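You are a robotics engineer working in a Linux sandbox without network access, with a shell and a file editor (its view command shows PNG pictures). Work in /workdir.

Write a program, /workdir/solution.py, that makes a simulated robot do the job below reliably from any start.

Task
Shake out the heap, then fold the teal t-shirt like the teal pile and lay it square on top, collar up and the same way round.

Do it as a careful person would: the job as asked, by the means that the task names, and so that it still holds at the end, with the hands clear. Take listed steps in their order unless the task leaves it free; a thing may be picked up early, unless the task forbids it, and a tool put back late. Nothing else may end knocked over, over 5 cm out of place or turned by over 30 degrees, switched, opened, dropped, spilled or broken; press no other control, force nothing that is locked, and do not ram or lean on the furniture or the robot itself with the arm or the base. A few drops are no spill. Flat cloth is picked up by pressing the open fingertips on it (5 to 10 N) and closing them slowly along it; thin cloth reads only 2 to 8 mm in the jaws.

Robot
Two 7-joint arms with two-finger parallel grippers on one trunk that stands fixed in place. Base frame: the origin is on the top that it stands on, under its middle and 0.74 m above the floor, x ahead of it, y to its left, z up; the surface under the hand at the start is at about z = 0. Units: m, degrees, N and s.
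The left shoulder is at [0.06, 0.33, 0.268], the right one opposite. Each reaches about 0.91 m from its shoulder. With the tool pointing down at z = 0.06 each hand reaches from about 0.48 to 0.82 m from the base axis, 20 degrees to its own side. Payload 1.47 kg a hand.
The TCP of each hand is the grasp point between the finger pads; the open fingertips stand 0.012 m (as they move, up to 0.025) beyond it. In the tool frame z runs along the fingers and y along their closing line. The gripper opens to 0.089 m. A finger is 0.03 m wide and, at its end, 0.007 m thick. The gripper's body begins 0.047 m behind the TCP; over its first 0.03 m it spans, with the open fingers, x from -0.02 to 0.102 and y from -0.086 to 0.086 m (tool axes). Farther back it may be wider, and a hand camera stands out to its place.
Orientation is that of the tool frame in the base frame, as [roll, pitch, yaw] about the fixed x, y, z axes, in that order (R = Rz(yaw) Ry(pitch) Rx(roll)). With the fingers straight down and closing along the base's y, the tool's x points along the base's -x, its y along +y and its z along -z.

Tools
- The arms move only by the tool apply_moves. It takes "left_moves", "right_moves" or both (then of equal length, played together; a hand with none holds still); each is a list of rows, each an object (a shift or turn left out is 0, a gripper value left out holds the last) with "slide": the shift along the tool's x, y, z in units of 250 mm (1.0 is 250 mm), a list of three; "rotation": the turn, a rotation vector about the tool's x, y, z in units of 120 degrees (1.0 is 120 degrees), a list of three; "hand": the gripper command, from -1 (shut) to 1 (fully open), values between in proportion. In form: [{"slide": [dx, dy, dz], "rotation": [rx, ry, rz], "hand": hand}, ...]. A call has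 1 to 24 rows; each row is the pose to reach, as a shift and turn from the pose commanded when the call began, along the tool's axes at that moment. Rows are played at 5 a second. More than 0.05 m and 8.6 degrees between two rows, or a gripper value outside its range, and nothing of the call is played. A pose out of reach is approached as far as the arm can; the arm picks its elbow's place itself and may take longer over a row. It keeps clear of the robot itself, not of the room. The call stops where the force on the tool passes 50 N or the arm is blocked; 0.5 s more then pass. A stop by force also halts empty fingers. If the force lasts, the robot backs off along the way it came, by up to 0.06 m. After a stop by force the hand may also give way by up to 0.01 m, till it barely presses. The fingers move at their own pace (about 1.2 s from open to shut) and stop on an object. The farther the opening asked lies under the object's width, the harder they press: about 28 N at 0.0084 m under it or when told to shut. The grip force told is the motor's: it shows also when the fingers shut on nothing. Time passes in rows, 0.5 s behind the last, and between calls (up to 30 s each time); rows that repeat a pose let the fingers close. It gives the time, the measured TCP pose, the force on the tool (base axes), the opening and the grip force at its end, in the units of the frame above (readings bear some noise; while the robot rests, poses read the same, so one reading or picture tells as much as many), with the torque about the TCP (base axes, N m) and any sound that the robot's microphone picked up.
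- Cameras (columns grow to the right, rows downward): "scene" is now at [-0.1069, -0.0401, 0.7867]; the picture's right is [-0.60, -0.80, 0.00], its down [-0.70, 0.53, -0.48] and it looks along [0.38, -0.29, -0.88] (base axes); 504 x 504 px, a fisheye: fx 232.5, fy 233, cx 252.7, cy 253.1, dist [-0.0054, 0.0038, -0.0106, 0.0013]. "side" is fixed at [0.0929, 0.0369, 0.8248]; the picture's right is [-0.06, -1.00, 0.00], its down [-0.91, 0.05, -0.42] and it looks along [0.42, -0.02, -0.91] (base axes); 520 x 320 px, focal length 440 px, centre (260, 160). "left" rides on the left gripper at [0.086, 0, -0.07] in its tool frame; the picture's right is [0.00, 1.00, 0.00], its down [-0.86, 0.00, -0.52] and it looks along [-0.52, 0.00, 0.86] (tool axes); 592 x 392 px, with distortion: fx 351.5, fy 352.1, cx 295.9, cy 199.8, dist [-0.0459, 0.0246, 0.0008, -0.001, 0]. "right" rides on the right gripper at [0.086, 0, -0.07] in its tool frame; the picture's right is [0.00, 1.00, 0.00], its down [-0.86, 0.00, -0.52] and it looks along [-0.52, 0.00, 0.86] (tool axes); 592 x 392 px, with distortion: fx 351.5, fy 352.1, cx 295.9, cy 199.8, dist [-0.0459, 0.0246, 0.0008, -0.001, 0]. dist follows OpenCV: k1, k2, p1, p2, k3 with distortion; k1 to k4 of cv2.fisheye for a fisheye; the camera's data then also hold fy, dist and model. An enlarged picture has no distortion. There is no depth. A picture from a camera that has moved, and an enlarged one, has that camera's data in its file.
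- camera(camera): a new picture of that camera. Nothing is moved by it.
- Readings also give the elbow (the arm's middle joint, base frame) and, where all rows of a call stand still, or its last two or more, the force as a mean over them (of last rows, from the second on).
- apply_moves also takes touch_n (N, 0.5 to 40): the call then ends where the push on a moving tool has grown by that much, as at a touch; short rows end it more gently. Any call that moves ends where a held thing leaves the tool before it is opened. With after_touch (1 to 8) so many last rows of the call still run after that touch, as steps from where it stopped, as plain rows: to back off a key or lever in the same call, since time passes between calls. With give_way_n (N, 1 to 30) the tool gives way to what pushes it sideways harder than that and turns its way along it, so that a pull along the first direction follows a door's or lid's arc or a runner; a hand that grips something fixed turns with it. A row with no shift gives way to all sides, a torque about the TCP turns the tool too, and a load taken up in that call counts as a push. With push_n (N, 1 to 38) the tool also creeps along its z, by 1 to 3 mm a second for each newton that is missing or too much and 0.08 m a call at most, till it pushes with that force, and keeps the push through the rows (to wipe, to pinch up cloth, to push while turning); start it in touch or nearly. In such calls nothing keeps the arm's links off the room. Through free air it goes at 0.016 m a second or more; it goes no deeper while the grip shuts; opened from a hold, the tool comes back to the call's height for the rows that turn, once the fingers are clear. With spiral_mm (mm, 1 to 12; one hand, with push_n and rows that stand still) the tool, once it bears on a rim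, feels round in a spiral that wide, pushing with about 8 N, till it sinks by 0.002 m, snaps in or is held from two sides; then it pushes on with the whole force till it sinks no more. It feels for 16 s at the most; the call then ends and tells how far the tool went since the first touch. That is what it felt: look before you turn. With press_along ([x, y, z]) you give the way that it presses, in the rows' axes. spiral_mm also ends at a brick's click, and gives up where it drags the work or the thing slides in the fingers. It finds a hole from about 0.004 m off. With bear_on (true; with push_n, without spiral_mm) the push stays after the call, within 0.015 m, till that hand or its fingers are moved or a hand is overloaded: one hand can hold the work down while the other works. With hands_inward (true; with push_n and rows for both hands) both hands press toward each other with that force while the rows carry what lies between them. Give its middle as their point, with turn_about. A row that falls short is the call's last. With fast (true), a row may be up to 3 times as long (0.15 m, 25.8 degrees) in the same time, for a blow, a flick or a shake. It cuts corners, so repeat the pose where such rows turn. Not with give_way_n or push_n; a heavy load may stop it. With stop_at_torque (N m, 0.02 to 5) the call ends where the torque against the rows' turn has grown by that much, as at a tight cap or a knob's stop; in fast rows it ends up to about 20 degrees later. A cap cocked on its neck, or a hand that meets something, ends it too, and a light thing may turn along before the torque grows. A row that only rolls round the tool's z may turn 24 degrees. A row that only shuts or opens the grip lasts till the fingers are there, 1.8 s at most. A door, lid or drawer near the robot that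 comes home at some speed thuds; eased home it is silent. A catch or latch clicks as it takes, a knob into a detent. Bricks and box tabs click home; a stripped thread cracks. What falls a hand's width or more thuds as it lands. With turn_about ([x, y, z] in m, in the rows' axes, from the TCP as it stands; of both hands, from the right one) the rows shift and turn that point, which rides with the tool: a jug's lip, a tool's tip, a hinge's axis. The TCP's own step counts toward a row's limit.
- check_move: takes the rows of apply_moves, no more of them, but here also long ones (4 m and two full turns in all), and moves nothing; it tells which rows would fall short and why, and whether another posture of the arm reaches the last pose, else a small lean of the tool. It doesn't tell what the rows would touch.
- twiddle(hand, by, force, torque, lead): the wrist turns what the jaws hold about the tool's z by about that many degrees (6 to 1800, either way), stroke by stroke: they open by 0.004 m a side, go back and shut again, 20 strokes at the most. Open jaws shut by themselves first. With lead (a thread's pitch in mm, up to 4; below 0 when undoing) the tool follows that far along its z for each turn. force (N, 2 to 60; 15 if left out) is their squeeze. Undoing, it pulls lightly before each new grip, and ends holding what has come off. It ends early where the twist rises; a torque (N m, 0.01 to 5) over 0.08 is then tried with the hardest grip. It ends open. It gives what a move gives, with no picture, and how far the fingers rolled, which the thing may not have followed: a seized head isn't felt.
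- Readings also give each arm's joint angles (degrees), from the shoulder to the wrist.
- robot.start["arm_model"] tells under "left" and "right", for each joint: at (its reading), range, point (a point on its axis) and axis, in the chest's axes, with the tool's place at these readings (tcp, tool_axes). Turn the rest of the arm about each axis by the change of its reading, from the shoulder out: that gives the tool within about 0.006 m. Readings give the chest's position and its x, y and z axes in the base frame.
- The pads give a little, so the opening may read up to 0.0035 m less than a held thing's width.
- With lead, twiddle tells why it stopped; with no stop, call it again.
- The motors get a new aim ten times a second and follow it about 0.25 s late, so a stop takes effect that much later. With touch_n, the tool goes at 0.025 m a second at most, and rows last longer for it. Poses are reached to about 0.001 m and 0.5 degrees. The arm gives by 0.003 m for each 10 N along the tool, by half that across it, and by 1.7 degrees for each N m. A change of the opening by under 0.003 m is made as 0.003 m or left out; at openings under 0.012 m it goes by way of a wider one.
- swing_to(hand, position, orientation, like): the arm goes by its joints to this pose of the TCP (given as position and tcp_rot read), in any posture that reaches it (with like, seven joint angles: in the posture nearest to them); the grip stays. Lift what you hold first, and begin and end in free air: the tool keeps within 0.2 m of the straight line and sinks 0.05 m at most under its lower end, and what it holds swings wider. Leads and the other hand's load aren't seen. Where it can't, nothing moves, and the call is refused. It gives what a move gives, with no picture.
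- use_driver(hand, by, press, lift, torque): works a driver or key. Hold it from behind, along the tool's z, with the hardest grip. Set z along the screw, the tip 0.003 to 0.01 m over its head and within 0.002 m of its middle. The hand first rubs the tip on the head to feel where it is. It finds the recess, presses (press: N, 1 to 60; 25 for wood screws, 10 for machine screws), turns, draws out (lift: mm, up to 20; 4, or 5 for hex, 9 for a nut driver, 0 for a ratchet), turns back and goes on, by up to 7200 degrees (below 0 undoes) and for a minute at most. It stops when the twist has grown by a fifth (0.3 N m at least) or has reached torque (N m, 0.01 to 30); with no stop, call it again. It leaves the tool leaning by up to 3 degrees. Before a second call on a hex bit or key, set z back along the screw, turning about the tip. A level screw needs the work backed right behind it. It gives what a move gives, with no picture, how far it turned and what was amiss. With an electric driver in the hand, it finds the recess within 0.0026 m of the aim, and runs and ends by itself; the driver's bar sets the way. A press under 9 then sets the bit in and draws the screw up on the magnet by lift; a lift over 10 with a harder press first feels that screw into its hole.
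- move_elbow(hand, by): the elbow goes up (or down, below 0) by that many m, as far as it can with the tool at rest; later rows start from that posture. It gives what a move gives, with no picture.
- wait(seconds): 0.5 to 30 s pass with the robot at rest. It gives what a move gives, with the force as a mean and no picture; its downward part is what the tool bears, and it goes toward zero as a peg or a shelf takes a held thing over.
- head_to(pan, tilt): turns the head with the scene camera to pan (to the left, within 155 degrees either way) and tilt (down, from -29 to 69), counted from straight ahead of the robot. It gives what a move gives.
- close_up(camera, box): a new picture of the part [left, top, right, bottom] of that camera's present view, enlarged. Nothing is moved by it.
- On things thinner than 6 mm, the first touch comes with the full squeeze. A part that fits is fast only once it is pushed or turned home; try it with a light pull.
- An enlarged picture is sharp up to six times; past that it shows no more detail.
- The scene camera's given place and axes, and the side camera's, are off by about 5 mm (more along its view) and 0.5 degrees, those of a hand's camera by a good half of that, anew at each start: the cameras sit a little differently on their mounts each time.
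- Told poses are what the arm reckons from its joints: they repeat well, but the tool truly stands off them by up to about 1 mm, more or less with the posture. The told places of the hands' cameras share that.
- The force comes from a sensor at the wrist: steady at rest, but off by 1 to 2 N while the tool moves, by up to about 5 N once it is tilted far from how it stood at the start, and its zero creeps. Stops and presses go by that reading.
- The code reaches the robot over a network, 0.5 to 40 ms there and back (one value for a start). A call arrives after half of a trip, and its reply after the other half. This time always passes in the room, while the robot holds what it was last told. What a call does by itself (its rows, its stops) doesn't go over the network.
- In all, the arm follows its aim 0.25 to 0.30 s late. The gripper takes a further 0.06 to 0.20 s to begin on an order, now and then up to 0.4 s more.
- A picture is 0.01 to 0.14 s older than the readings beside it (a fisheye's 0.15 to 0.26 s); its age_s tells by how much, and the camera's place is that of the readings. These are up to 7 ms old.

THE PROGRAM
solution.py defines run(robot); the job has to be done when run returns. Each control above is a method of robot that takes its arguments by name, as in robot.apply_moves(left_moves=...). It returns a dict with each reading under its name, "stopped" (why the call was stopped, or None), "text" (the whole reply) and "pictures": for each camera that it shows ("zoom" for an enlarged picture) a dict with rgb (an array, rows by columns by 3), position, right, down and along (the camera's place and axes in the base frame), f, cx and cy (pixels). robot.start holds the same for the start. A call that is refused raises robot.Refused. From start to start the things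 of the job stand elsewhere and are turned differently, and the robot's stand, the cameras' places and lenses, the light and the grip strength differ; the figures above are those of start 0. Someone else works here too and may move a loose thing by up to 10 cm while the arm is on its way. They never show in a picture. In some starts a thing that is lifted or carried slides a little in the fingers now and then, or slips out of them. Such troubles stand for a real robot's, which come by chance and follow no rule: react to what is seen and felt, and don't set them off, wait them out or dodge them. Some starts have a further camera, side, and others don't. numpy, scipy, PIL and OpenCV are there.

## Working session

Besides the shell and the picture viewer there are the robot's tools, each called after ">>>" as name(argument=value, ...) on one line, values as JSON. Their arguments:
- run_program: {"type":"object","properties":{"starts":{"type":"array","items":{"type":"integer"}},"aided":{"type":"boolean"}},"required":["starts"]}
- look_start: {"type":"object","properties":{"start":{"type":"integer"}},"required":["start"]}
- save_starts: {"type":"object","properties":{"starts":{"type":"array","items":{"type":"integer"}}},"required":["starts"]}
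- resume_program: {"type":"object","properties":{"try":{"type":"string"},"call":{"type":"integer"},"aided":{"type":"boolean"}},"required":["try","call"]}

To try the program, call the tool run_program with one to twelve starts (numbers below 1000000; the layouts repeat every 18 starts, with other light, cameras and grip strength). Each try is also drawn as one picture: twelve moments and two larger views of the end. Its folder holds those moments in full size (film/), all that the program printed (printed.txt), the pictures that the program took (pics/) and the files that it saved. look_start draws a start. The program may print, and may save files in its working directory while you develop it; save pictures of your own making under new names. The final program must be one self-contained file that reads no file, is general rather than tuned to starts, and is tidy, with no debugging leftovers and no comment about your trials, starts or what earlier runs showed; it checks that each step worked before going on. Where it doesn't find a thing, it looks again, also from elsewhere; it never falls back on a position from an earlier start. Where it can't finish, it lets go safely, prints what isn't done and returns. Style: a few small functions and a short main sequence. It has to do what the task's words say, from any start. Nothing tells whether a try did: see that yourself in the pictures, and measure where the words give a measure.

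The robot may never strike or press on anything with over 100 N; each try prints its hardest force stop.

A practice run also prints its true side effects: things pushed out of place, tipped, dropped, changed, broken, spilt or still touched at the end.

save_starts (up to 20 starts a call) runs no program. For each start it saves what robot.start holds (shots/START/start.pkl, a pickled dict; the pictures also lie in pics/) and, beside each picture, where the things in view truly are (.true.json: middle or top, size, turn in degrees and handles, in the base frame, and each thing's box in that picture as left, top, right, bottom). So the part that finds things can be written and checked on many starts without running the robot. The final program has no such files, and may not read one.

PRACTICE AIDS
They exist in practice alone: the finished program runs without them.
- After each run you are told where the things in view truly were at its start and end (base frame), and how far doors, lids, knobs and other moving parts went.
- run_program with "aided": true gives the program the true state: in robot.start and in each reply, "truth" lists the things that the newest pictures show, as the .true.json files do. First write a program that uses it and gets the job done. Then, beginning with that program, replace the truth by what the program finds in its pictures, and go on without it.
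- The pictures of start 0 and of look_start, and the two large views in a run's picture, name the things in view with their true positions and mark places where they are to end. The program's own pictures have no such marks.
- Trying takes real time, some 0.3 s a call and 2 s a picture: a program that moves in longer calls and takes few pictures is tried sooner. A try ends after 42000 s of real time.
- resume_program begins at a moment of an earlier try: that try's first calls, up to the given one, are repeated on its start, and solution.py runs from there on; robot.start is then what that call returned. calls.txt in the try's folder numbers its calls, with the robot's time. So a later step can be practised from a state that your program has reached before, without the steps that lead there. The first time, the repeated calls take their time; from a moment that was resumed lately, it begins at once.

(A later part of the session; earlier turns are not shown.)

```bash
cd /workdir; cat solution.py | head -520
```

```text
"""Shake out the teal t-shirt, fold it like the teal pile and lay it on top of that pile.

The heap is taken by its outermost ends, shaken and laid down, which frees the hem. By the hem the shirt is
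shaken again and laid flat, face up. Both sides are tucked under, and the strip is lifted by its middle,
so that it hangs folded in two, and laid on the pile. Every step starts from a fresh look at the shirt.
"""
import math

import cv2
import numpy as np
from scipy.spatial.transform import Rotation as Rot

HANDS = ('left', 'right')
SIDE = {'left': 1, 'right': -1}
SHOULDER = {'left': np.array([0.06, 0.33, 0.268]), 'right': np.array([0.06, -0.33, 0.268])}
PARK = {'left': np.array([0.33, 0.42, 0.30]), 'right': np.array([0.33, -0.54, 0.30])}       # out of the head's sight
READY = {'left': np.array([0.36, 0.17, 0.27]), 'right': np.array([0.40, -0.40, 0.27])}      # free air to turn the wrists in
FAST = 0.62          # m a second, for empty hands
OPEN = 0.089         # widest opening of the jaws
TIP = 0.024          # fingertips beyond the TCP while the jaws are less than half open
THIN, THICK = 0.001, 0.0052       # least opening of jaws that hold any cloth, and of those that hold a tucked side as well
SPLAY = 6            # degrees by which hands that work close together lean apart, to keep the wrists clear
LIE = 30             # heading at which the flat shirt has its neck in reach of the left hand, its hem of the right


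class Trouble(Exception):
    """A step did not come out as it should."""


def unit(v):
    v = np.asarray(v, float)
    return v / max(np.linalg.norm(v), 1e-9)


def heading(v):
    return np.degrees(np.arctan2(v[1], v[0]))


def way(angle):
    return np.array([np.cos(np.radians(angle)), np.sin(np.radians(angle))])


def at(xy, z):
    return np.array([xy[0], xy[1], z], float)


# ---------------------------------------------------------------- moving

def needed_lean(hand, p, tilt):
    """By how much more the fingers must lean from or toward the shoulder (degrees, as a level vector) for easy reach."""
    d = p - SHOULDER[hand]
    extra = np.outer(np.arange(1, 340) // 2 * 0.5 * (-1) ** np.arange(339), unit(d[:2]))
    lean = np.radians(tilt + extra)
    angle = np.linalg.norm(lean, axis=1)
    fingers = np.c_[lean * np.sinc(angle / np.pi)[:, None], -np.cos(angle)]
    flange = d - 0.247 * fingers
    along = (flange * fingers).sum(1)
    aside = flange - along[:, None] * fingers
    wrist = flange - 0.076 * aside / np.linalg.norm(aside, axis=1)[:, None]
    span = np.linalg.norm(wrist, axis=1)
    fault = np.maximum(abs(span - 0.4) - 0.235, 0) + np.maximum(0.12 - wrist[:, :2] @ unit(d[:2]), 0)
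    return extra[np.argmin(fault)]


def tool_rotation(hand, pose):
    """pose: x, y, z, yaw, tilt x, tilt y. At yaw 0 the fingers close along y and the camera is on the robot's side."""
    lean = pose[4:6] + needed_lean(hand, pose[:3], pose[4:6])
    return Rot.from_rotvec([lean[1], -lean[0], 0], degrees=True) * Rot.from_euler('yz', [180, pose[3]], degrees=True)


def yaw_at(hand, xy, wrist):
    """The yaw that the hand has at xy with its last joint at the angle wrist."""
    return wrist + heading(xy[:2] - SHOULDER[hand][:2]) + 180 * SIDE[hand]


def to(p=None, yaw=None, tilt=None, grip=None):
    """A waypoint; what is left out stays as it is."""
    return p, yaw, tilt, grip


class Arms:
    """Moves both hands along waypoints given in the base frame."""

    def __init__(self, robot):
        self.robot = robot
        self.reply = robot.start
        self.pose = {h: np.r_[self.position(h), (self.reply[h + '_tcp_rot'][2] + 360) % 360 - 180, 0, 0] for h in HANDS}

    def position(self, hand):
        return np.array(self.reply[hand + '_position'], float)

    def rotation(self, hand):
        return Rot.from_euler('xyz', self.reply[hand + '_tcp_rot'], degrees=True)

    def opening(self, hand):
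        return self.reply[hand + '_gripper_width']

    def holds(self, hand):
        return THIN < self.opening(hand) < 0.02

    def rows(self, hand, steps):
        p0, back = self.position(hand), self.rotation(hand).inv()
        rows = []
        for pose, grip in steps:
            row = {'slide': (back.apply(pose[:3] - p0) / 0.25).tolist(),
                   'rotation': ((back * tool_rotation(hand, pose)).as_rotvec(degrees=True) / 120).tolist()}
            if grip is not None:
                row['hand'] = float(np.clip(2 * grip / OPEN - 1, -1, 1))
            rows.append(row)
        return rows

    def play(self, steps, **options):
        """steps: for each hand a list of (pose, grip), one a row."""
        while steps:
            count = min(24, len(next(iter(steps.values()))))
            for h, todo in steps.items():
                back = self.rotation(h).inv()
                far = [k for k, (pose, _) in enumerate(todo[:count]) if (back * tool_rotation(h, pose)).magnitude() > 2.0]
                count = max(1, min([count] + far))
            self.reply = self.robot.apply_moves(**{h + '_moves': self.rows(h, s[:count]) for h, s in steps.items()}, **options)
            for h in steps:
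                self.pose[h] = steps[h][count - 1][0].copy()
            short = [line for line in self.reply['text'].splitlines() if 'out of reach' in line]
            miss = max(np.linalg.norm(self.position(h) - self.pose[h][:3]) for h in steps)
            if self.reply['stopped'] or (short and miss > 0.01):
                for h in steps:
                    self.settle(h)
                if 'touch_n' in options:
                    return
                raise Trouble(self.reply['stopped'] or short[0])
            steps = {h: s[count:] for h, s in steps.items() if s[count:]}

    def settle(self, hand):
        """Take the measured pose as the planned one."""
        rot, pose = self.rotation(hand), self.pose[hand]
        fingers = rot.apply([0, 0, 1])
        lean = unit(fingers[:2]) * np.degrees(np.arccos(np.clip(-fingers[2], -1, 1)))
        upright = Rot.from_rotvec([-lean[1], lean[0], 0], degrees=True) * rot
        yaw = heading(upright.apply([-1, 0, 0]))
        p = self.position(hand)
        self.pose[hand] = np.r_[p, pose[3] + (yaw - pose[3] + 180) % 360 - 180, lean]

    def swing(self, hand, p, yaw):
        """Go by the joints to the plain posture, elbow up, with the hand at p and turned as near to yaw as the wrist allows."""
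        side, reach = SIDE[hand], heading(p - SHOULDER[hand])
        wrist = np.clip(yaw - yaw_at(hand, p, 0), -165, 165)
        pose = np.r_[p, yaw_at(hand, p, wrist), 0, 0]
        self.reply = self.robot.swing_to(hand=hand, position=p.tolist(), like=[-side * reach, -25, 0, 140, 0, 65, float(side * wrist)],
                                         orientation=tool_rotation(hand, pose).as_euler('xyz', degrees=True).tolist())
        self.pose[hand] = pose

    def move(self, speed=0.22, ease=0, touch=None, **ways):
        """From waypoint to waypoint, the hands together, at about that many m a second.

        With ease (seconds) the hands gather and lose speed gradually and pass through the waypoints.
        With touch they stop short where they meet with that many N."""
        ways = {h: w if isinstance(w, list) else [w] for h, w in ways.items()}
        options = {'touch_n': touch} if touch else {'fast': True} if speed > 0.24 else {}
        turn = np.clip(speed * 34, 7.2, 22)
        poses = {h: [self.pose[h]] for h in ways}
        grips = {h: [None] for h in ways}
        for h in ways:
            for p, yaw, tilt, grip in ways[h]:
                last = poses[h][-1]
                goal = np.r_[last[:3] if p is None else p, last[3] if yaw is None else yaw, last[4:] if tilt is None else tilt]
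                poses[h] += list(np.linspace(last, goal, 13)[1:])
                grips[h] += [grip] * 12
        cost = 1e-6
        for h in ways:
            poses[h] = np.array(poses[h])
            rots = Rot.concatenate([tool_rotation(h, q) for q in poses[h]])
            cost = np.maximum(cost, np.degrees((rots[:-1].inv() * rots[1:]).magnitude()) / turn)
            cost = np.maximum(cost, np.linalg.norm(np.diff(poses[h][:, :3], axis=0), axis=1) * 5 / speed)
        total = np.r_[0, np.cumsum(cost)]
        if ease:
            pace = np.cumsum(np.convolve(np.ones(int(np.ceil(total[-1]))), np.ones(int(ease * 5))))
            marks = pace / pace[-1] * total[-1]
        else:
            marks = np.concatenate([np.linspace(a, b, max(1, int(np.ceil(b - a - 1e-3))) + 1)[1:]
                                    for a, b in zip(total[:-1:12], total[12::12])])
        places = np.interp(marks, total, np.arange(len(total)))
        self.play({h: [(np.array([np.interp(k, np.arange(len(total)), column) for column in poses[h].T]), grips[h][int(np.ceil(k - 1e-6))])
                       for k in places] for h in ways}, **options)

    def park(self, hands=HANDS):
        self.move(FAST, **{h: [to(at(self.pose[h], max(0.16, self.pose[h][2]))), to(PARK[h], tilt=(0, 0))] for h in hands})

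    def best_yaw(self, hand, closing, stations, camera=None):
        """A yaw whose jaws close along the heading closing and that suits the wrist at all stations (place, turn)."""
        def cost(yaw):
            wrist = max(abs(yaw + turn - yaw_at(hand, xy, 0)) for xy, turn in stations)
            wrong_side = camera is not None and way(yaw + 180) @ camera < 0
            return 0.3 * abs(yaw - self.pose[hand][3]) + wrist + 20 * max(wrist - 155, 0) + 5000 * wrong_side
        return min((closing - 90 + 180 * k for k in range(-4, 5)), key=cost)

    def together(self, half, path, wrists=None, splay=0, grip=None, **pace):
        """Move the hands as a pair along path: (middle, height, heading from right hand to left[, tilt]).

        They stay half from the middle and turn with the heading, or else keep the given wrist angles."""
        start = (heading(self.pose['left'] - self.pose['right']) + 90) % 360 - 90
        ways = {h: [] for h in HANDS}
        for middle, z, across, *tilt in path:
            for h in HANDS:
                p = at(middle + SIDE[h] * half * way(across), z)
                yaw = yaw_at(h, p, wrists[h]) if wrists else self.pose[h][3] + across - start
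                ways[h].append(to(p, yaw, tilt[0] - SIDE[h] * splay * way(across) if tilt else None, grip))
        self.move(**pace, **ways)

    def carry(self, *route, **options):
        self.together(*route, **options)
        self.check_hold()

    def half(self):
        return np.linalg.norm(self.pose['left'][:2] - self.pose['right'][:2]) / 2

    def shake(self):
        jerks = [(0.05, -0.08), (-0.03, 0)] * 2 + [(0, 0)]
        self.play({h: [(self.pose[h] + [x, 0, z, 0, 0, 0], None) for x, z in jerks] for h in HANDS}, fast=True)
        self.check_hold()

    def check_hold(self):
        if not all(self.holds(h) for h in HANDS):
            raise Trouble('the shirt has slipped out of a hand')

    def release(self, opening=0.03):
        self.move(**{h: [to(grip=opening), to(self.pose[h][:3] + [0, 0, 0.04])] for h in HANDS})


# ---------------------------------------------------------------- seeing

CELL = 0.002         # pictures are laid out on a level grid of such cells
GRID = np.array([0.08, -0.62]) + CELL * np.indices((390, 580)).transpose(1, 2, 0)
FLAT = 0.004         # height of cloth that lies flat on the table


def project(picture, points):
    """Pixels at which points of the base frame show."""
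    x, y, z = ((points - picture['position']) @ np.array(picture[axis]) for axis in ('right', 'down', 'along'))
    x, y = x / np.maximum(z, 1e-3), y / np.maximum(z, 1e-3)
    if picture.get('dist') is not None:
        k1, k2, p1, p2, k3 = picture['dist']
        r = np.minimum(x * x + y * y, 1.5)
        radial = 1 + r * (k1 + r * (k2 + r * k3))
        x, y = x * (radial + 2 * p1 * y + 2 * p2 * x) + p2 * r, y * (radial + 2 * p2 * x + 2 * p1 * y) + p1 * r
    return np.stack([picture['f'] * x + picture['cx'], picture.get('fy', picture['f']) * y + picture['cy']], -1)


def grown(mask, by):
    return cv2.distanceTransform((~mask).astype(np.uint8), cv2.DIST_L2, 5) * CELL <= by


def around(xy, radius):
    return ((GRID - xy) ** 2).sum(-1) < radius ** 2


class View:
    """The upper share of a picture as it lies on the level plane at height z."""

    def __init__(self, picture, z=FLAT, share=1.0):
        rgb = cv2.GaussianBlur(picture['rgb'][:int(share * len(picture['rgb']))].astype(np.float32), (0, 0), 0.8)
        pixels = project(picture, np.dstack([GRID, np.full(GRID.shape[:2], z)])).astype(np.float32)
        self.rgb = cv2.remap(rgb, pixels, None, cv2.INTER_LINEAR)
        self.seen = ((pixels > 1) & (pixels < np.array(rgb.shape[1::-1]) - 2)).all(-1)
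        r, g, b = np.moveaxis(self.rgb, -1, 0)
        self.teal = (g > 1.22 * r + 2) & (g > 0.7 * b)
        self.yellow = (g > 1.8 * b + 10) & (r > 0.95 * g) & (r < 1.55 * g)

    def garments(self, without=False):
        """The pieces of teal cloth in view, the largest first."""
        cloth = ((self.teal | self.yellow) & ~np.array(without)).astype(np.uint8)
        cloth = cv2.morphologyEx(cv2.medianBlur(cloth, 3), cv2.MORPH_CLOSE, np.ones((5, 5)))
        contours = sorted(cv2.findContours(cloth, cv2.RETR_EXTERNAL, cv2.CHAIN_APPROX_NONE)[0], key=cv2.contourArea, reverse=True)
        found = [Garment(self, c) for c in contours if cv2.contourArea(c) * CELL ** 2 > 0.012]
        return [g for g in found if self.teal[g.mask].mean() > 0.5]


def motif_of(yellow):
    """Middle and area of the print whose yellow cells are given."""
    points = GRID[cv2.medianBlur(yellow.astype(np.uint8), 3) > 0].astype(np.float32)
    if len(points) > 50:
        points = points[np.linalg.norm(points - np.median(points, 0), axis=1) < 0.08]
    if len(points) <= 50:
        return None, 0.0
    moments = cv2.moments(cv2.convexHull(points / CELL))
    return np.array([moments['m10'], moments['m01']]) / max(moments['m00'], 1) * CELL, moments['m00'] * CELL ** 2


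class Garment:
    """A piece of cloth in a view: its outline, its middle, and its print as far as that shows."""

    def __init__(self, view, contour):
        self.view = view
        self.mask = cv2.drawContours(np.zeros(view.teal.shape, np.uint8), [contour], 0, 1, -1) > 0
        self.outline = GRID[contour[:, 0, 1], contour[:, 0, 0]]
        self.middle, self.area = GRID[self.mask].mean(0), self.mask.sum() * CELL ** 2
        self.motif, self.motif_area = motif_of(view.yellow & self.mask)

    def box(self):
        """Middle, sides and heading of the first side of the smallest rectangle round it."""
        return cv2.minAreaRect(self.outline.astype(np.float32))

    def ends(self, direction=None):
        """Two spots just inside its outermost ends, in that direction or else on its longest diameter."""
        hull = cv2.convexHull(self.outline.astype(np.float32))[:, 0]
        between = hull[:, None] - hull
        spans = np.linalg.norm(between, axis=2) if direction is None else between @ direction
        tips = hull[list(divmod(spans.argmax(), len(hull)))]
        return [tip + 0.023 * unit(GRID[self.mask & around(tip, 0.03)].mean(0) - tip) for tip in tips]

    def pairs(self):
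        """The pairs among its two ends and the corner that stands out most between them, the shortest first."""
        first, last = self.ends()
        aside = way(heading(last - first) + 90)
        corner = max(self.ends(aside), key=lambda spot: abs((spot - first) @ aside))
        return sorted([(first, last), (first, corner), (last, corner)], key=lambda pair: math.dist(*pair))


class Body:
    """Hem and sides of a shirt that lies open, neck toward the heading angle; u runs to the neck and v to the left."""

    def __init__(self, outline, angle):
        for _ in range(3):
            self.along, self.across = way(angle), way(angle + 90)
            u, v = outline @ self.along, outline @ self.across
            lower = (u > u.min() + 0.05) & (u < u.min() + 0.55 * np.ptp(u))
            middle, half = (v[lower].max() + v[lower].min()) / 2, np.ptp(v[lower]) / 2
            hem = (u < u.mean()) & (abs(v - middle) < half - 0.035)
            edges = [(v[hem], u[hem])] + [(u[lower & (side * (v - middle) > 0)], v[lower & (side * (v - middle) > 0)]) for side in (1, -1)]
            if min(len(a) for a, _ in edges) < 20:
                self.fault = np.inf
                return
            lines = [np.polyfit(a, b, 1) for a, b in edges]
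            angle += np.degrees(np.arctan(lines[1][0] + lines[2][0])) / 2
        self.hem, self.sides = lines[0], {1: lines[1], -1: lines[2]}
        self.u, self.v, self.length = u, v, np.ptp(u)
        self.width = np.linalg.norm(self.corner(1) - self.corner(-1))
        self.fault = (np.mean([np.std(b - np.polyval(line, a)) for (a, b), line in zip(edges, lines)])
                      + 0.01 * abs(lines[0][0]) + 0.01 * abs(lines[1][0] - lines[2][0]))

    def point(self, u, v):
        return u * self.along + v * self.across

    def peak(self, points, near):
        """The corner of the collar: where the cloth goes farthest toward the neck, about in line with near."""
        points = points[abs((points - near) @ self.across) < 0.025]
        if not len(points):
            raise Trouble('the collar is not to be seen')
        return points[points @ self.along > (points @ self.along).max() - 0.004].mean(0)

    def collar(self, shirt):
        """The left and the right corner of the collar."""
        return [self.peak(shirt.outline, shirt.motif + side * 0.05 * self.across) for side in (1, -1)]

    def middle_at(self, u):
        v = self.v[abs(self.u - u) < 0.015]
        return self.point(u, (v.max() + v.min()) / 2)

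    def corner(self, side):
        (a, b), (c, d) = self.hem, self.sides[side]
        u = (a * d + b) / (1 - a * c)
        return self.point(u, c * u + d)


def camera_error(reply, hand, pictures):
    """How far the hand's camera sits off its told place (in its own axes), by where the open fingers show.

    The last picture belongs to reply; the others, of other backgrounds, help to tell the fingers from dark things."""
    picture = pictures[-1]
    bright = cv2.GaussianBlur(np.max([p['rgb'].max(2) for p in pictures], 0).astype(np.float32), (0, 0), 1)
    dark = np.clip(3 - bright / (np.percentile(bright, 3) + 1), -1, 1).astype(np.float32)
    tool = Rot.from_euler('xyz', reply[hand + '_tcp_rot'], degrees=True)
    half = reply[hand + '_gripper_width'] / 2
    slopes, shifts = [], []
    for side in (1, -1):
        finger = reply[hand + '_position'] + tool.apply(
            [(x, side * (half + y), z) for x in (0.015, -0.015) for y in (0, 0.008) for z in (0.012, -0.02)])
        pixels = project(picture, finger)
        shape = cv2.fillConvexPoly(np.zeros_like(dark), cv2.convexHull(np.round(pixels).astype(np.int32)), 1)
        shape = 2 * shape - cv2.dilate(shape, np.ones((13, 13)))
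        u, v = np.round(pixels[0]).astype(int)
        score = cv2.matchTemplate(dark[v - 38:v + 93, u - 68:u + 68], shape[v - 10:v + 65, u - 40:u + 40], cv2.TM_CCORR)
        shifts += list(np.array(cv2.minMaxLoc(score)[3]) - 28)
        slopes += list((project(picture, finger[0] - 0.001 * camera_axes(picture)) - pixels[0]).T / 0.001)
    error, misfit = np.linalg.lstsq(np.array(slopes), np.array(shifts, float), rcond=None)[:2]
    return error if misfit.sum() < 16 else np.zeros(3)


def camera_axes(picture):
    return np.array([picture[axis] for axis in ('right', 'down', 'along')])


def find_body(garment, pile):
    """The best fit of hem and sides, or None where the shirt lies open neither in its width nor in its length."""
    fits = [b for b in (Body(garment.outline, angle) for angle in range(0, 360, 15)) if b.fault < 0.008]
    fits = [b for b in fits if 0.75 < b.width / pile.width < 2.1 and (b.width > 1.55 * pile.width or b.length > 1.75 * pile.length)]
    if garment.motif is not None:
        fits = [b for b in fits if (garment.motif - b.corner(1)) @ b.along > max(0.52 * b.length, 0.85 * pile.length)]
    return min(fits, key=lambda b: b.fault, default=None)


def offset(view, guide, spot, radius):
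    """The shift from where the guide view has the cloth round spot to where this view has it, and how well they then agree."""
    near = view.seen & around(spot, radius)
    if near.sum() * CELL ** 2 < radius ** 2:
        return np.zeros(2), 0.0
    j, i, wide, high = cv2.boundingRect(near.astype(np.uint8))
    span = 18
    patch = (near * (2.0 * view.teal - 1)).astype(np.float32)[i:i + high, j:j + wide]
    field = np.pad(2.0 * guide.teal - 1, span).astype(np.float32)[i:i + high + 2 * span, j:j + wide + 2 * span]
    shifts = (span - np.indices((2 * span + 1,) * 2).reshape(2, -1).T) * CELL
    score = cv2.matchTemplate(field, patch, cv2.TM_CCORR).ravel() / near.sum() - 0.3 * np.linalg.norm(shifts, axis=1)
    return shifts[score >= score.max() - 0.002].mean(0), score.max()


class Eyes:
    """Takes pictures, with the cameras' places corrected."""

    def __init__(self, arms):
        self.arms, self.robot = arms, arms.robot
        self.pan, self.head_error, self.error = None, np.zeros(3), {}
        for h in HANDS:
            pictures = [self.robot.start['pictures'][h], self.robot.camera(camera=h)['pictures'][h]]
            self.error[h] = camera_error(arms.reply, h, pictures)

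    def head(self):
        lens = self.robot.start['pictures']['scene']
        box = [round(lens[centre] + side * 0.465 * lens['f']) for side in (-1, 1) for centre in ('cx', 'cy')]
        picture = self.robot.close_up(camera='scene', box=box)['pictures']['zoom']
        return dict(picture, position=picture['position'] + self.head_error)

    def survey(self):
        """Pictures by the head, looking ahead and then to either side, for as long as more are asked for."""
        for pan in (-3, -25, 20):
            if pan != self.pan:
                self.pan, self.arms.reply = pan, self.robot.head_to(pan=pan, tilt=58)
            yield self.head()

    def hand(self, hand):
        picture = self.robot.camera(camera=hand)['pictures'][hand]
        return dict(picture, position=picture['position'] + self.error[hand] @ camera_axes(picture))

    def from_above(self, xy, height, lean):
        """A picture by the left hand's camera from that place; the more the fingers lean, the steeper it looks down."""
        p = at(xy, height) - Rot.from_euler('y', -lean, degrees=True).apply([0.086, 0, 0.07])
        self.arms.move(FAST, left=[to(p, 180, (lean, 0), OPEN), to(), to()])
        return self.hand('left')


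def nearest(picture, z, xy):
    garments = [g for g in View(picture, z).garments() if np.linalg.norm(g.middle - xy) < 0.2]
    if not garments:
        raise Trouble('the teal cloth is not where it was seen')
    return min(garments, key=lambda g: np.linalg.norm(g.middle - xy))


class Pile:
    """The folded shirts, measured from above and then followed in the head's pictures."""

    def __init__(self, eyes, xy):
        self.eyes = eyes
        head = eyes.head()
        pictures = [eyes.from_above(xy + (0.11, aside), 0.44, 8) for aside in (0.14, 0)]
        motifs = [nearest(p, 0, xy).motif for p in pictures]
        if any(m is None for m in motifs):
            raise Trouble('the print on the pile does not show')
        rays = [(m - p['position'][:2]) / p['position'][2] for m, p in zip(motifs, pictures)]
        self.height = (motifs[0] - motifs[1]) @ (rays[0] - rays[1]) / np.sum((rays[0] - rays[1]) ** 2)
        top = nearest(pictures[1], self.height, xy)
        middle, sides, angle = top.box()
        quarter = max(range(4), key=lambda k: way(angle + 90 * k) @ (middle - top.motif))
        self.middle, self.motif, self.motif_area = np.array(middle), top.motif, top.motif_area
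        self.heading = heading(way(angle + 90 * quarter))
        self.length, self.width = sides[quarter % 2], sides[1 - quarter % 2]
        error = top.motif - nearest(head, self.height, xy).motif
        if np.linalg.norm(error) > 0.035:
            raise Trouble('the pile has been moved')
        eyes.head_error[:2] += error
        self.seen = nearest(dict(head, position=head['position'] + at(error, 0)), self.height, xy)

    def follow(self, head):
        """Take over where the head's picture has the pile, if it has been moved; tells whether it has."""
        shown = [g for g in View(head, self.height).garments() if abs(g.motif_area / self.seen.motif_area - 1) < 0.15]
        now = min(shown, key=lambda g: np.linalg.norm(g.motif - self.motif), default=None)
        if now is None or not 0.008 < np.linalg.norm(now.motif - self.motif) < 0.15:
            return False
        whole = abs(now.area / self.seen.area - 1) < 0.1
        turn = (now.box()[2] - self.seen.box()[2] + 45) % 90 - 45 if whole else 0
        arm = self.middle - self.motif
        self.middle = now.motif + np.linalg.norm(arm) * way(heading(arm) + turn)
        self.motif, self.heading, self.seen = now.motif, self.heading + turn, now if whole else self.seen
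        return True

    def covers(self, picture):
        """The cells of the table that it takes up or hides in that picture."""
        foot = np.array([self.middle + a * self.length / 2 * way(self.heading) + b * self.width / 2 * way(self.heading + 90)
                         for a in (1, -1) for b in (1, -1)])
        camera = picture['position']
        top = camera[:2] + (foot - camera[:2]) * camera[2] / (camera[2] - self.height)
        cells = np.round((np.r_[foot, top] - GRID[0, 0]) / CELL).astype(np.int32)[:, ::-1]
        return grown(cv2.fillConvexPoly(np.zeros(GRID.shape[:2], np.uint8), cv2.convexHull(cells.copy()), 1) > 0, 0.014)


def free_table(view, heap):
    """How far the bare table round the heap goes: to the left and right (y) and ahead (x)."""
    shade = np.log(cv2.GaussianBlur(view.rgb, (0, 0), 1) + 8)
    edges = (np.hypot(cv2.Sobel(shade, -1, 1, 0), cv2.Sobel(shade, -1, 0, 1)).max(2) > 0.45) & ~grown(heap.mask, 0.03)
    x, y = GRID[:, 0, 0], GRID[0, :, 1]
    beside = y[edges[(x > 0.3) & (x < 0.6)].sum(0) > 5]
    left, right = min(beside[beside > heap.middle[1]], default=y[-1]), max(beside[beside < heap.middle[1]], default=y[0])
    ahead = x[(edges[:, (y > right) & (y < left)].mean(1) > 0.5) & (x > 0.55)]
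    return left, right, min(ahead, default=x[-1])


# ---------------------------------------------------------------- the job

class Job:
    """Finds the pile and a place to work, and keeps an eye on the shirt."""

    def __init__(self, arms):
        self.arms = arms
```

```bash
cd /workdir; cat dev/steps.py; echo ------; cat dev/res1.py
```

```text
class Eyes:
    """Takes pictures, with the cameras' places corrected."""

    def __init__(self, arms):
        self.arms, self.robot = arms, arms.robot
        self.pan, self.head_error, self.error = None, np.zeros(3), {}
        for h in HANDS:
            pictures = [self.robot.start['pictures'][h], self.robot.camera(camera=h)['pictures'][h]]
            self.error[h] = camera_error(arms.reply, h, pictures)

    def head(self):
        lens = self.robot.start['pictures']['scene']
        box = [round(lens[centre] + side * 0.465 * lens['f']) for side in (-1, 1) for centre in ('cx', 'cy')]
        picture = self.robot.close_up(camera='scene', box=box)['pictures']['zoom']
        return dict(picture, position=picture['position'] + self.head_error)

    def survey(self):
        """Pictures by the head, looking ahead and then to either side, for as long as more are asked for."""
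        for pan in (-3, -25, 20):
            if pan != self.pan:
                self.pan, self.arms.reply = pan, self.robot.head_to(pan=pan, tilt=58)
            yield self.head()

    def hand(self, hand):
        picture = self.robot.camera(camera=hand)['pictures'][hand]
        return dict(picture, position=picture['position'] + self.error[hand] @ camera_axes(picture))

    def from_above(self, xy, height, lean):
        """A picture by the left hand's camera from that place; the more the fingers lean, the steeper it looks down."""
        p = at(xy, height) - Rot.from_euler('y', -lean, degrees=True).apply([0.086, 0, 0.07])
        self.arms.move(FAST, left=[to(p, 180, (lean, 0), OPEN), to(), to()])
        return self.hand('left')


def nearest(picture, z, xy):
    garments = [g for g in View(picture, z).garments() if np.linalg.norm(g.middle - xy) < 0.2]
    if not garments:
        raise Trouble('the teal cloth is not where it was seen')
    return min(garments, key=lambda g: np.linalg.norm(g.middle - xy))


class Pile:
    """The folded shirts, measured from above and then followed in the head's pictures."""

    def __init__(self, eyes, xy):
        self.eyes = eyes
        head = eyes.head()
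        pictures = [eyes.from_above(xy + (0.11, aside), 0.44, 8) for aside in (0.14, 0)]
        motifs = [nearest(p, 0, xy).motif for p in pictures]
        if any(m is None for m in motifs):
            raise Trouble('the print on the pile does not show')
        rays = [(m - p['position'][:2]) / p['position'][2] for m, p in zip(motifs, pictures)]
        self.height = (motifs[0] - motifs[1]) @ (rays[0] - rays[1]) / np.sum((rays[0] - rays[1]) ** 2)
        top = nearest(pictures[1], self.height, xy)
        middle, sides, angle = top.box()
        quarter = max(range(4), key=lambda k: way(angle + 90 * k) @ (middle - top.motif))
        self.middle, self.motif, self.motif_area = np.array(middle), top.motif, top.motif_area
        self.heading = heading(way(angle + 90 * quarter))
        self.length, self.width = sides[quarter % 2], sides[1 - quarter % 2]
        error = top.motif - nearest(head, self.height, xy).motif
        if np.linalg.norm(error) > 0.035:
            raise Trouble('the pile has been moved')
        eyes.head_error[:2] += error
        self.seen = nearest(dict(head, position=head['position'] + at(error, 0)), self.height, xy)

    def follow(self, head):
        """Take over where the head's picture has the pile, if it has been moved; tells whether it has."""
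        shown = [g for g in View(head, self.height).garments() if abs(g.motif_area / self.seen.motif_area - 1) < 0.15]
        now = min(shown, key=lambda g: np.linalg.norm(g.motif - self.motif), default=None)
        if now is None or not 0.008 < np.linalg.norm(now.motif - self.motif) < 0.15:
            return False
        whole = abs(now.area / self.seen.area - 1) < 0.1
        turn = (now.box()[2] - self.seen.box()[2] + 45) % 90 - 45 if whole else 0
        arm = self.middle - self.motif
        self.middle = now.motif + np.linalg.norm(arm) * way(heading(arm) + turn)
        self.motif, self.heading, self.seen = now.motif, self.heading + turn, now if whole else self.seen
        return True

    def covers(self, picture):
        """The cells of the table that it takes up or hides in that picture."""
        foot = np.array([self.middle + a * self.length / 2 * way(self.heading) + b * self.width / 2 * way(self.heading + 90)
                         for a in (1, -1) for b in (1, -1)])
        camera = picture['position']
        top = camera[:2] + (foot - camera[:2]) * camera[2] / (camera[2] - self.height)
        cells = np.round((np.r_[foot, top] - GRID[0, 0]) / CELL).astype(np.int32)[:, ::-1]
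        return grown(cv2.fillConvexPoly(np.zeros(GRID.shape[:2], np.uint8), cv2.convexHull(cells.copy()), 1) > 0, 0.014)


def free_table(view, heap):
    """How far the bare table round the heap goes: to the left and right (y) and ahead (x)."""
    shade = np.log(cv2.GaussianBlur(view.rgb, (0, 0), 1) + 8)
    edges = (np.hypot(cv2.Sobel(shade, -1, 1, 0), cv2.Sobel(shade, -1, 0, 1)).max(2) > 0.45) & ~grown(heap.mask, 0.03)
    x, y = GRID[:, 0, 0], GRID[0, :, 1]
    beside = y[edges[(x > 0.3) & (x < 0.6)].sum(0) > 5]
    left, right = min(beside[beside > heap.middle[1]], default=y[-1]), max(beside[beside < heap.middle[1]], default=y[0])
    ahead = x[(edges[:, (y > right) & (y < left)].mean(1) > 0.5) & (x > 0.55)]
    return left, right, min(ahead, default=x[-1])


# ---------------------------------------------------------------- the job

class Job:
    """Finds the pile and a place to work, and keeps an eye on the shirt."""

    def __init__(self, arms):
        self.arms = arms
        self.step, self.repeats, self.released, self.stacked = None, 0, [], False
        arms.move(FAST, left=[to(PARK['left'], 180, grip=OPEN), to()], right=[to(PARK['right'], grip=OPEN), to()])
        self.eyes = Eyes(arms)
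        for head in self.eyes.survey():
            garments = View(head).garments()[:2]
            if len(garments) == 2:
                break
        else:
            raise Trouble('the heap and the pile are not both to be seen')
        pile, heap = sorted(garments, key=lambda g: np.prod(g.box()[1]) / g.area)
        self.pile = Pile(self.eyes, pile.middle)
        left, right, ahead = np.array(free_table(heap.view, heap)) + self.eyes.head_error[[1, 1, 0]]
        self.neck = np.array([np.clip(ahead - 0.1, 0.58, 0.645), np.clip(right + 0.378, -0.1, 0.05)])
        self.left = np.clip(left, self.neck[1] + 0.12, self.neck[1] + 0.16)

    def look(self):
        """The shirt as it lies on the table, and its body if it lies open."""
        self.arms.park()
        for head in self.eyes.survey():
            self.pile.follow(head)
            for shirt in View(head).garments(self.pile.covers(head)):
                return shirt, find_body(shirt, self.pile)
        raise Trouble('the shirt is not to be seen')


def reach(spots):
    """How far the arms must reach for these spots, and how far across each other."""
    return max(np.linalg.norm(spots[h] - SHOULDER[h][:2]) for h in HANDS) + max(0, spots['right'][1] - spots['left'][1])


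def approach(job, shirt, spots, yaws, opening, radii=(0.13, 0.13), slack=0):
    """Bring the hands over two spots of the shirt; tells just where these are, seen from close by, and gives the views."""
    arms, shifts, views = job.arms, {}, {}
    for h in HANDS:
        arms.swing(h, READY[h], yaws[h])
    arms.move(FAST, **{h: [to(at(spots[h], 0.17), yaws[h], (0, 0), opening), to()] for h in HANDS})
    for h, radius in zip(HANDS, radii):
        picture = job.eyes.hand(h)
        views[h] = View(picture, share=0.57)
        views[h].seen &= ~job.pile.covers(picture)
        shifts[h], agreement = offset(views[h], shirt.view, spots[h], radius)
        if agreement < 0.55 or np.linalg.norm(shifts[h]) > 0.03 + slack:
            raise Trouble('the shirt has been moved')
    return {h: spots[h] + shifts[h] * (np.linalg.norm(shifts[h]) > slack) for h in HANDS}, views


def pinch(arms, spots, opening, thickness=THIN):
    """Press the open fingertips on the cloth and close them; again and wider where they take too little."""
    arms.move(FAST, **{h: [to(at(spots[h], TIP + 0.045))] * 2 for h in spots})
    short = list(spots)
    for width, least in ((opening, thickness), (opening + 0.01, THIN), (opening + 0.02, THIN)):
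        arms.move(**{h: [to(grip=width), to(at(spots[h], TIP + 0.015))] for h in short})
        arms.play({h: [(arms.pose[h], w) for w in [width] * 6 + [0]] for h in short}, push_n=7.5)
        for h in short:
            arms.pose[h][2] = arms.position(h)[2]
        short = [h for h in short if not (arms.holds(h) and arms.opening(h) > least)]
        if not short:
            return
    raise Trouble('the cloth did not come between the fingers')


def spots_to_shake(job, shirt, body):
    """Where the hands take the shirt to shake it: by its ends, and at further attempts by other spots than the last time."""
    if job.repeats:
        pairs = [pair for pair in shirt.pairs() if any(all(math.dist(spot, p) > 0.1 for p in job.released) for spot in pair)]
    else:
        pairs = [shirt.ends(body.across)] if body else []
    pairs = [pair for pair in pairs if math.dist(*pair) > 0.17] or [shirt.ends()]
    return min((dict(zip(HANDS, pairs[job.repeats // 2 % len(pairs)][::order])) for order in (1, -1)), key=reach)


def shake_out(job, shirt, body):
    """Shake the shirt by its outermost ends and lay it face up, with the hem where the hands can take it."""
    arms, y = job.arms, job.neck[1] - 0.115
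    if max(shirt.box()[1]) < 0.3:
        arms.swing('left', READY['left'], 180)
        shirt = nearest(job.eyes.from_above(shirt.middle - (0.02, 0), 0.48, 22), FLAT, shirt.middle)
    spots, wrists = spots_to_shake(job, shirt, body), {'left': 66, 'right': 140}
    spots, _ = approach(job, shirt, spots, {h: yaw_at(h, spots[h], wrists[h]) for h in HANDS}, 0.035, (0.05, 0.05), 0.012)
    pinch(arms, spots, 0.035)
    widest = np.clip(arms.half(), 0.84 * job.pile.length, 0.23)
    arms.move(**{h: to(at(spots[h], 0.12)) for h in HANDS})
    arms.carry(min(arms.half() + 0.02, widest - 0.03), [((0.46, y), 0.40, 90)], wrists)
    arms.carry(widest, [((0.46, y), 0.40, 90)], wrists, touch=4)
    half = arms.half()
    arms.shake()
    head = job.eyes.head()
    reaches_table = any(g.outline[:, 0].min() < 0.465 for g in View(head).garments(job.pile.covers(head)))
    more = 0.11 if reaches_table else 0
    if motif_of(View(head, 0.31 - more).yellow & around((0.5, y), 0.15))[1] > 0.8 * job.pile.motif_area:
        arms.carry(half - 0.004, [((0.33 - 0.7 * more, y), 0.31 + more, 90), ((0.60 + 0.3 * more, y), 0.07, 90)], wrists)
    else:
        x, hem = max(0.41, 0.23 + half), job.left - 0.05
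        arms.carry(half - 0.012, [((x + 0.02, hem - 0.08), 0.42 + more, 140), ((x, hem), 0.41 + more, 180)], wrists, ease=0.8)
        arms.carry(half - 0.014, [((x, hem), 0.35 + more, 180)] + [((x, hem - 0.27), z, 175) for z in (0.08 + more, 0.08)], wrists)
    arms.release(0.035)
    job.released = [arms.position(h)[:2] for h in HANDS]


def hem_corners(body):
    hem = unit(body.corner(1) - body.corner(-1))
    return {h: body.corner(SIDE[h]) + 0.015 * body.along - SIDE[h] * 0.018 * hem for h in HANDS}


def lay_flat(job, shirt, body):
    """Shake the shirt by its hem corners and draw it out on the table, neck first."""
    arms, length, spots = job.arms, 2.12 * job.pile.length, hem_corners(body)
    start = (heading(spots['left'] - spots['right']) + 90) % 360 - 90
    turn = LIE + 90 - start

    def below_neck(distance, aside=0):
        return job.neck - distance * way(LIE) + aside * way(LIE + 90)

    yaws = {h: arms.best_yaw(h, start - 90, [(spots[h], 0)] + [(below_neck(d, SIDE[h] * 0.14), turn) for d in (0, length)]) for h in HANDS}
    spots, _ = approach(job, shirt, spots, yaws, 0.03)
    pinch(arms, spots, 0.03)
    half = arms.half()
    arms.carry(half, [((spots['left'] + spots['right']) / 2 + 0.1 * body.along, 0.25, start + 0.3 * turn),
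                      (below_neck(0.22), 0.45, start + 0.7 * turn), (below_neck(0.22), 0.53, LIE + 90)])
    arms.shake()
    arms.carry(half, [(below_neck(-0.02), length + 0.025, LIE + 90, 25 * way(LIE))], speed=0.16, ease=1.1)
    arms.carry(half, [(below_neck(-0.01), length - 0.005, LIE + 90), (below_neck(length - 0.065), 0.075, LIE + 90, (0, 0)),
                      (below_neck(length - 0.02), TIP + 0.012, LIE + 90)])
    arms.release()


def untucked_sides(job, shirt, body):
    """The sides of the shirt that are still to be tucked under: 1 for the left one, -1 for the right."""
    beyond = {s: (s * (body.v - shirt.motif @ body.across)).max() - job.pile.width / 2 for s in (1, -1)}
    return [s for s in beyond if beyond[s] > 0.04 or (beyond[s] > beyond[-s] and beyond[s] + beyond[-s] > 0.032)]


def tuck(job, shirt, body):
    """Lift one side by its fold line till it hangs, and lay it down again outward, so that it ends up underneath."""
    side, *other = untucked_sides(job, shirt, body)
    arms, out, width = job.arms, side * body.across, job.pile.width
    if other:
        pulls = {'left': 0.065, 'right': 0.065}
        hem = (body.corner(1) + body.corner(-1)) / 2 + (width / 2 - 0.011) * out
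    else:
        pulls = {'left': 0.012, 'right': 0.004}
        hem = body.corner(-side) + (width - 0.024) * out
    near, far = body.collar(shirt)[::side]
    shoulder = (near + far) / 2 - 0.039 * body.along + (width / 2 - 0.004) * out
    spots = {'left': shoulder, 'right': body.point(np.polyval(body.hem, hem @ body.across) + 0.022, hem @ body.across)}
    yaws = {h: arms.best_yaw(h, heading(out), [(spots[h] + v * out, 0) for v in (-0.12, 0, pulls[h])]) for h in HANDS}
    spots, views = approach(job, shirt, spots, yaws, 0.035, (0.075, 0.13))      # short of the sleeve, which may stand up
    spots['left'] = shoulder - near + body.peak(GRID[views['left'].teal & views['left'].seen], near + spots['left'] - shoulder)
    pinch(arms, spots, 0.035)
    lifts = {'left': 0.142, 'right': 0.11}
    up = {h: [(-0.35 * z, 0.55 * z), (-0.85 * z, z)] for h, z in lifts.items()}
    down = {h: [(-0.7 * z, 0.75 * z), (-0.03, 0.025), (pulls[h], 0.012)] for h, z in lifts.items()}
    for path in (up, down):
        arms.move(0.15, **{h: [to(at(spots[h] + SIDE[h] * 0.003 * body.along + v * out, TIP + z)) for v, z in path[h]] for h in HANDS})
        arms.check_hold()
    arms.release()


def lift_strip(job, shirt, body):
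    """Take the strip, with the sides under it, where it is to be folded, and lift it till both halves hang."""
    arms, pile = job.arms, job.pile
    middle = body.middle_at(shirt.motif @ body.along - (pile.length / 2 - np.linalg.norm(pile.middle - pile.motif)) - 0.013)
    by_edges, by_collar = body.middle_at(body.u.max() - 0.05) - middle, sum(body.collar(shirt)) / 2 - shirt.motif
    across = heading(unit(by_edges) + unit(by_collar)) + 90
    aside = way(across)
    spots = {h: middle + SIDE[h] * 0.068 * aside for h in HANDS}
    yaws = {h: arms.best_yaw(h, across - 90, [(spots[h], 0), (pile.middle, pile.heading + 90 - across)], SIDE[h] * aside) for h in HANDS}
    middle = sum(approach(job, shirt, spots, yaws, 0.05)[0].values()) / 2
    arms.together(0.054, [(middle, 0.13, across, (0, 0))], splay=4)
    pinch(arms, {h: arms.pose[h][:2].copy() for h in HANDS}, 0.05, THICK)
    arms.carry(0.06, [(middle, TIP + z, across, (0, 0)) for z in (0.05, pile.height + pile.length + 0.055)], splay=SPLAY, speed=0.15, ease=0.8)


def stack(job):
    """Lay the hanging shirt on the pile, from the collar's edge to the fold's, and stroke the fold flat."""
    arms, pile = job.arms, job.pile
    edge, half = pile.length / 2, arms.half()

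    def over_pile(along, z):
        """Where the fingertips are to be; both hands lean as the left one has to, so that they keep clear of each other."""
        p, aside = at(pile.middle + along * way(pile.heading), TIP + pile.height + z), way(pile.heading + 90)
        lean = needed_lean('left', p + at(half * aside, 0), -SPLAY * aside)
        return p[:2] - TIP * np.radians(lean), p[2], pile.heading + 90, lean

    for _ in range(3):
        arms.carry(half, [over_pile(edge + 0.04, pile.length + 0.03)], splay=SPLAY, speed=0.2, ease=0.8)
        if not pile.follow(job.eyes.head()):
            break
    arms.carry(half, [over_pile(edge + 0.035, pile.length - 0.01), over_pile(0.063 - edge, 0.05), over_pile(0.02 - edge, 0.024)],
               splay=SPLAY, speed=0.15)
    arms.release(0.04)
    job.stacked = True
    for grip in (0.04, 0):
        arms.together(half + 0.005, [over_pile(0.044 - edge, 0.065)], splay=SPLAY, grip=grip)
    arms.together(half + 0.005, [over_pile(0.044 - edge, 0.029), over_pile(0.012 - edge, 0.022), over_pile(0.012 - edge, 0.06)],
                  splay=SPLAY, speed=0.1)
    arms.together(half + 0.03, [over_pile(-0.04, 0.16)], splay=SPLAY, speed=FAST)


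def faults(job):
    """What a look from above finds amiss with the shirt on the pile."""
    pile = job.pile
    job.arms.park(['right'])
    job.arms.swing('left', READY['left'], 180)
    top = nearest(job.eyes.from_above(pile.middle + (0.11, 0), 0.46, 8), pile.height + 0.025, pile.middle)
    job.arms.park()
    extent = abs((top.outline - pile.middle) @ np.array([way(pile.heading), way(pile.heading + 90)]).T).max(0)
    beyond = (extent - (pile.length / 2, pile.width / 2)).max()
    found = []
    if beyond > 0.02:
        found.append('it sticks out by %.1f cm' % (100 * beyond))
    if top.motif is None or np.linalg.norm(top.motif - pile.motif) > 0.025:
        found.append('its print is not over that of the pile')
    return found


def needed_step(job, shirt, body):
    """The step that the shirt needs next, as it lies now."""
    spread = body is not None and body.length > 1.8 * job.pile.length
    if body is None or (spread and shirt.motif_area < 0.5 * job.pile.motif_area):
        return shake_out
    if spread and body.fault < 0.0035 and abs(heading(body.along) - LIE) < 20:
        return tuck if untucked_sides(job, shirt, body) else lift_strip
    return lay_flat if body.width > 1.55 * job.pile.width and reach(hem_corners(body)) < 0.76 else shake_out


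def next_step(job):
    """Take the step that the shirt needs, or shake it out afresh where that step gets no further."""
    shirt, body = job.look()
    step = needed_step(job, shirt, body)
    if step is job.step and job.repeats >= 3:
        step = shake_out
    job.step, job.repeats = step, job.repeats + 1 if step is job.step else 0
    step(job, shirt, body)
    if step is lift_strip:
        stack(job)


def let_go(arms):
    """Lay out on the table whatever still hangs from the hands, open them and draw them back."""
    holding = [h for h in HANDS if arms.holds(h) and arms.pose[h][2] > 0.2]
    try:
        for h in set(HANDS) - set(holding):
            arms.move(0.25, **{h: [to(grip=0.04), to(arms.pose[h][:3] + 0.12 * (SHOULDER[h] - arms.pose[h][:3]) + [0, 0, 0.03])]})
            arms.park([h])
        if holding:
            middle = np.mean([arms.pose[h][:3] for h in holding], 0)
            arms.move(0.25, **{h: [to(arms.pose[h][:3] - middle + p, tilt=(0, 0)) for p in ((0.3, -0.15, middle[2]), (0.6, -0.15, 0.08))] for h in holding})
    except (Trouble, arms.robot.Refused) as trouble:
        print('While letting go:', trouble)
    arms.reply = arms.robot.apply_moves(left_moves=[{'hand': 0}], right_moves=[{'hand': 0}])


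def run(robot):
    arms, job = Arms(robot), None
    for _ in range(20):
        try:
            job = job or Job(arms)
            if not job.stacked:
                next_step(job)
            if job.stacked:
                found = faults(job)
                print('Not done: the shirt is on the pile, but ' + ' and '.join(found) if found else 'The shirt lies folded on the pile.')
                return
        except (Trouble, robot.Refused) as trouble:
            print('Trying again:', trouble)
            let_go(arms)
    stacked = job and job.stacked
    print('Not done: how the shirt lies on the pile could not be checked.' if stacked else 'Not done: the shirt is not folded and stacked.')
------


def run(robot):
    arms = Arms(robot)
    for h in HANDS:
        y = yaw_at(h, arms.pose[h], SIDE[h] * arms.reply[h + '_joint angles'][6])
        arms.pose[h][3] = y + (arms.pose[h][3] - y + 180) % 360 - 180
        arms.settle(h)
    def say(tag):
        print(tag, round(arms.reply['time'], 1), [(np.round(arms.position(h), 4).tolist(), arms.opening(h), np.round(arms.reply[h + '_force']).tolist()) for h in HANDS])
    say('start')
    across = heading(arms.pose['left'] - arms.pose['right'])
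    middle = (arms.pose['left'][:2] + arms.pose['right'][:2]) / 2
    spots = {h: middle + SIDE[h] * 0.054 * way(across) for h in HANDS}
    robot.camera(camera='right')
    arms.play({h: [(arms.pose[h], w) for w in (0.015, 0.03, 0.04, 0.05, 0.05)] for h in HANDS}, push_n=6)
    say('undone')
    for h in HANDS:
        arms.pose[h][2] = arms.position(h)[2]
    robot.camera(camera='right')
    arms.move(**{h: [to(at(spots[h], 0.05)), to(at(spots[h], 0.17))] for h in HANDS})
    robot.camera(camera='right'); robot.camera(camera='left')
    pinch(arms, spots, 0.056)
    say('again')
    job = Job.__new__(Job); job.arms = arms
    job.eyes = e = Eyes.__new__(Eyes); e.arms, e.robot, e.pan, e.head_error, e.error = arms, robot, -3, np.zeros(3), {h: np.zeros(3) for h in HANDS}
    e.head = lambda: None
    job.pile = pile = Pile.__new__(Pile)
    pile.middle, pile.heading = (np.array([0.312, 0.172]), 1.0) if middle[1] < -0.125 else (np.array([0.294, 0.237]), 15.0)
    pile.length, pile.width, pile.height, pile.follow = 0.214, 0.177, 0.038, lambda head: False
    pile.motif = pile.middle - 0.064 * way(pile.heading)
    arms.carry(0.06, [(middle, TIP + z, across, (0, 0)) for z in (0.05, pile.height + pile.length + 0.055)], splay=SPLAY, speed=0.15, ease=0.8)
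    say('lifted')
    stack(job)
    print(faults(job))
```

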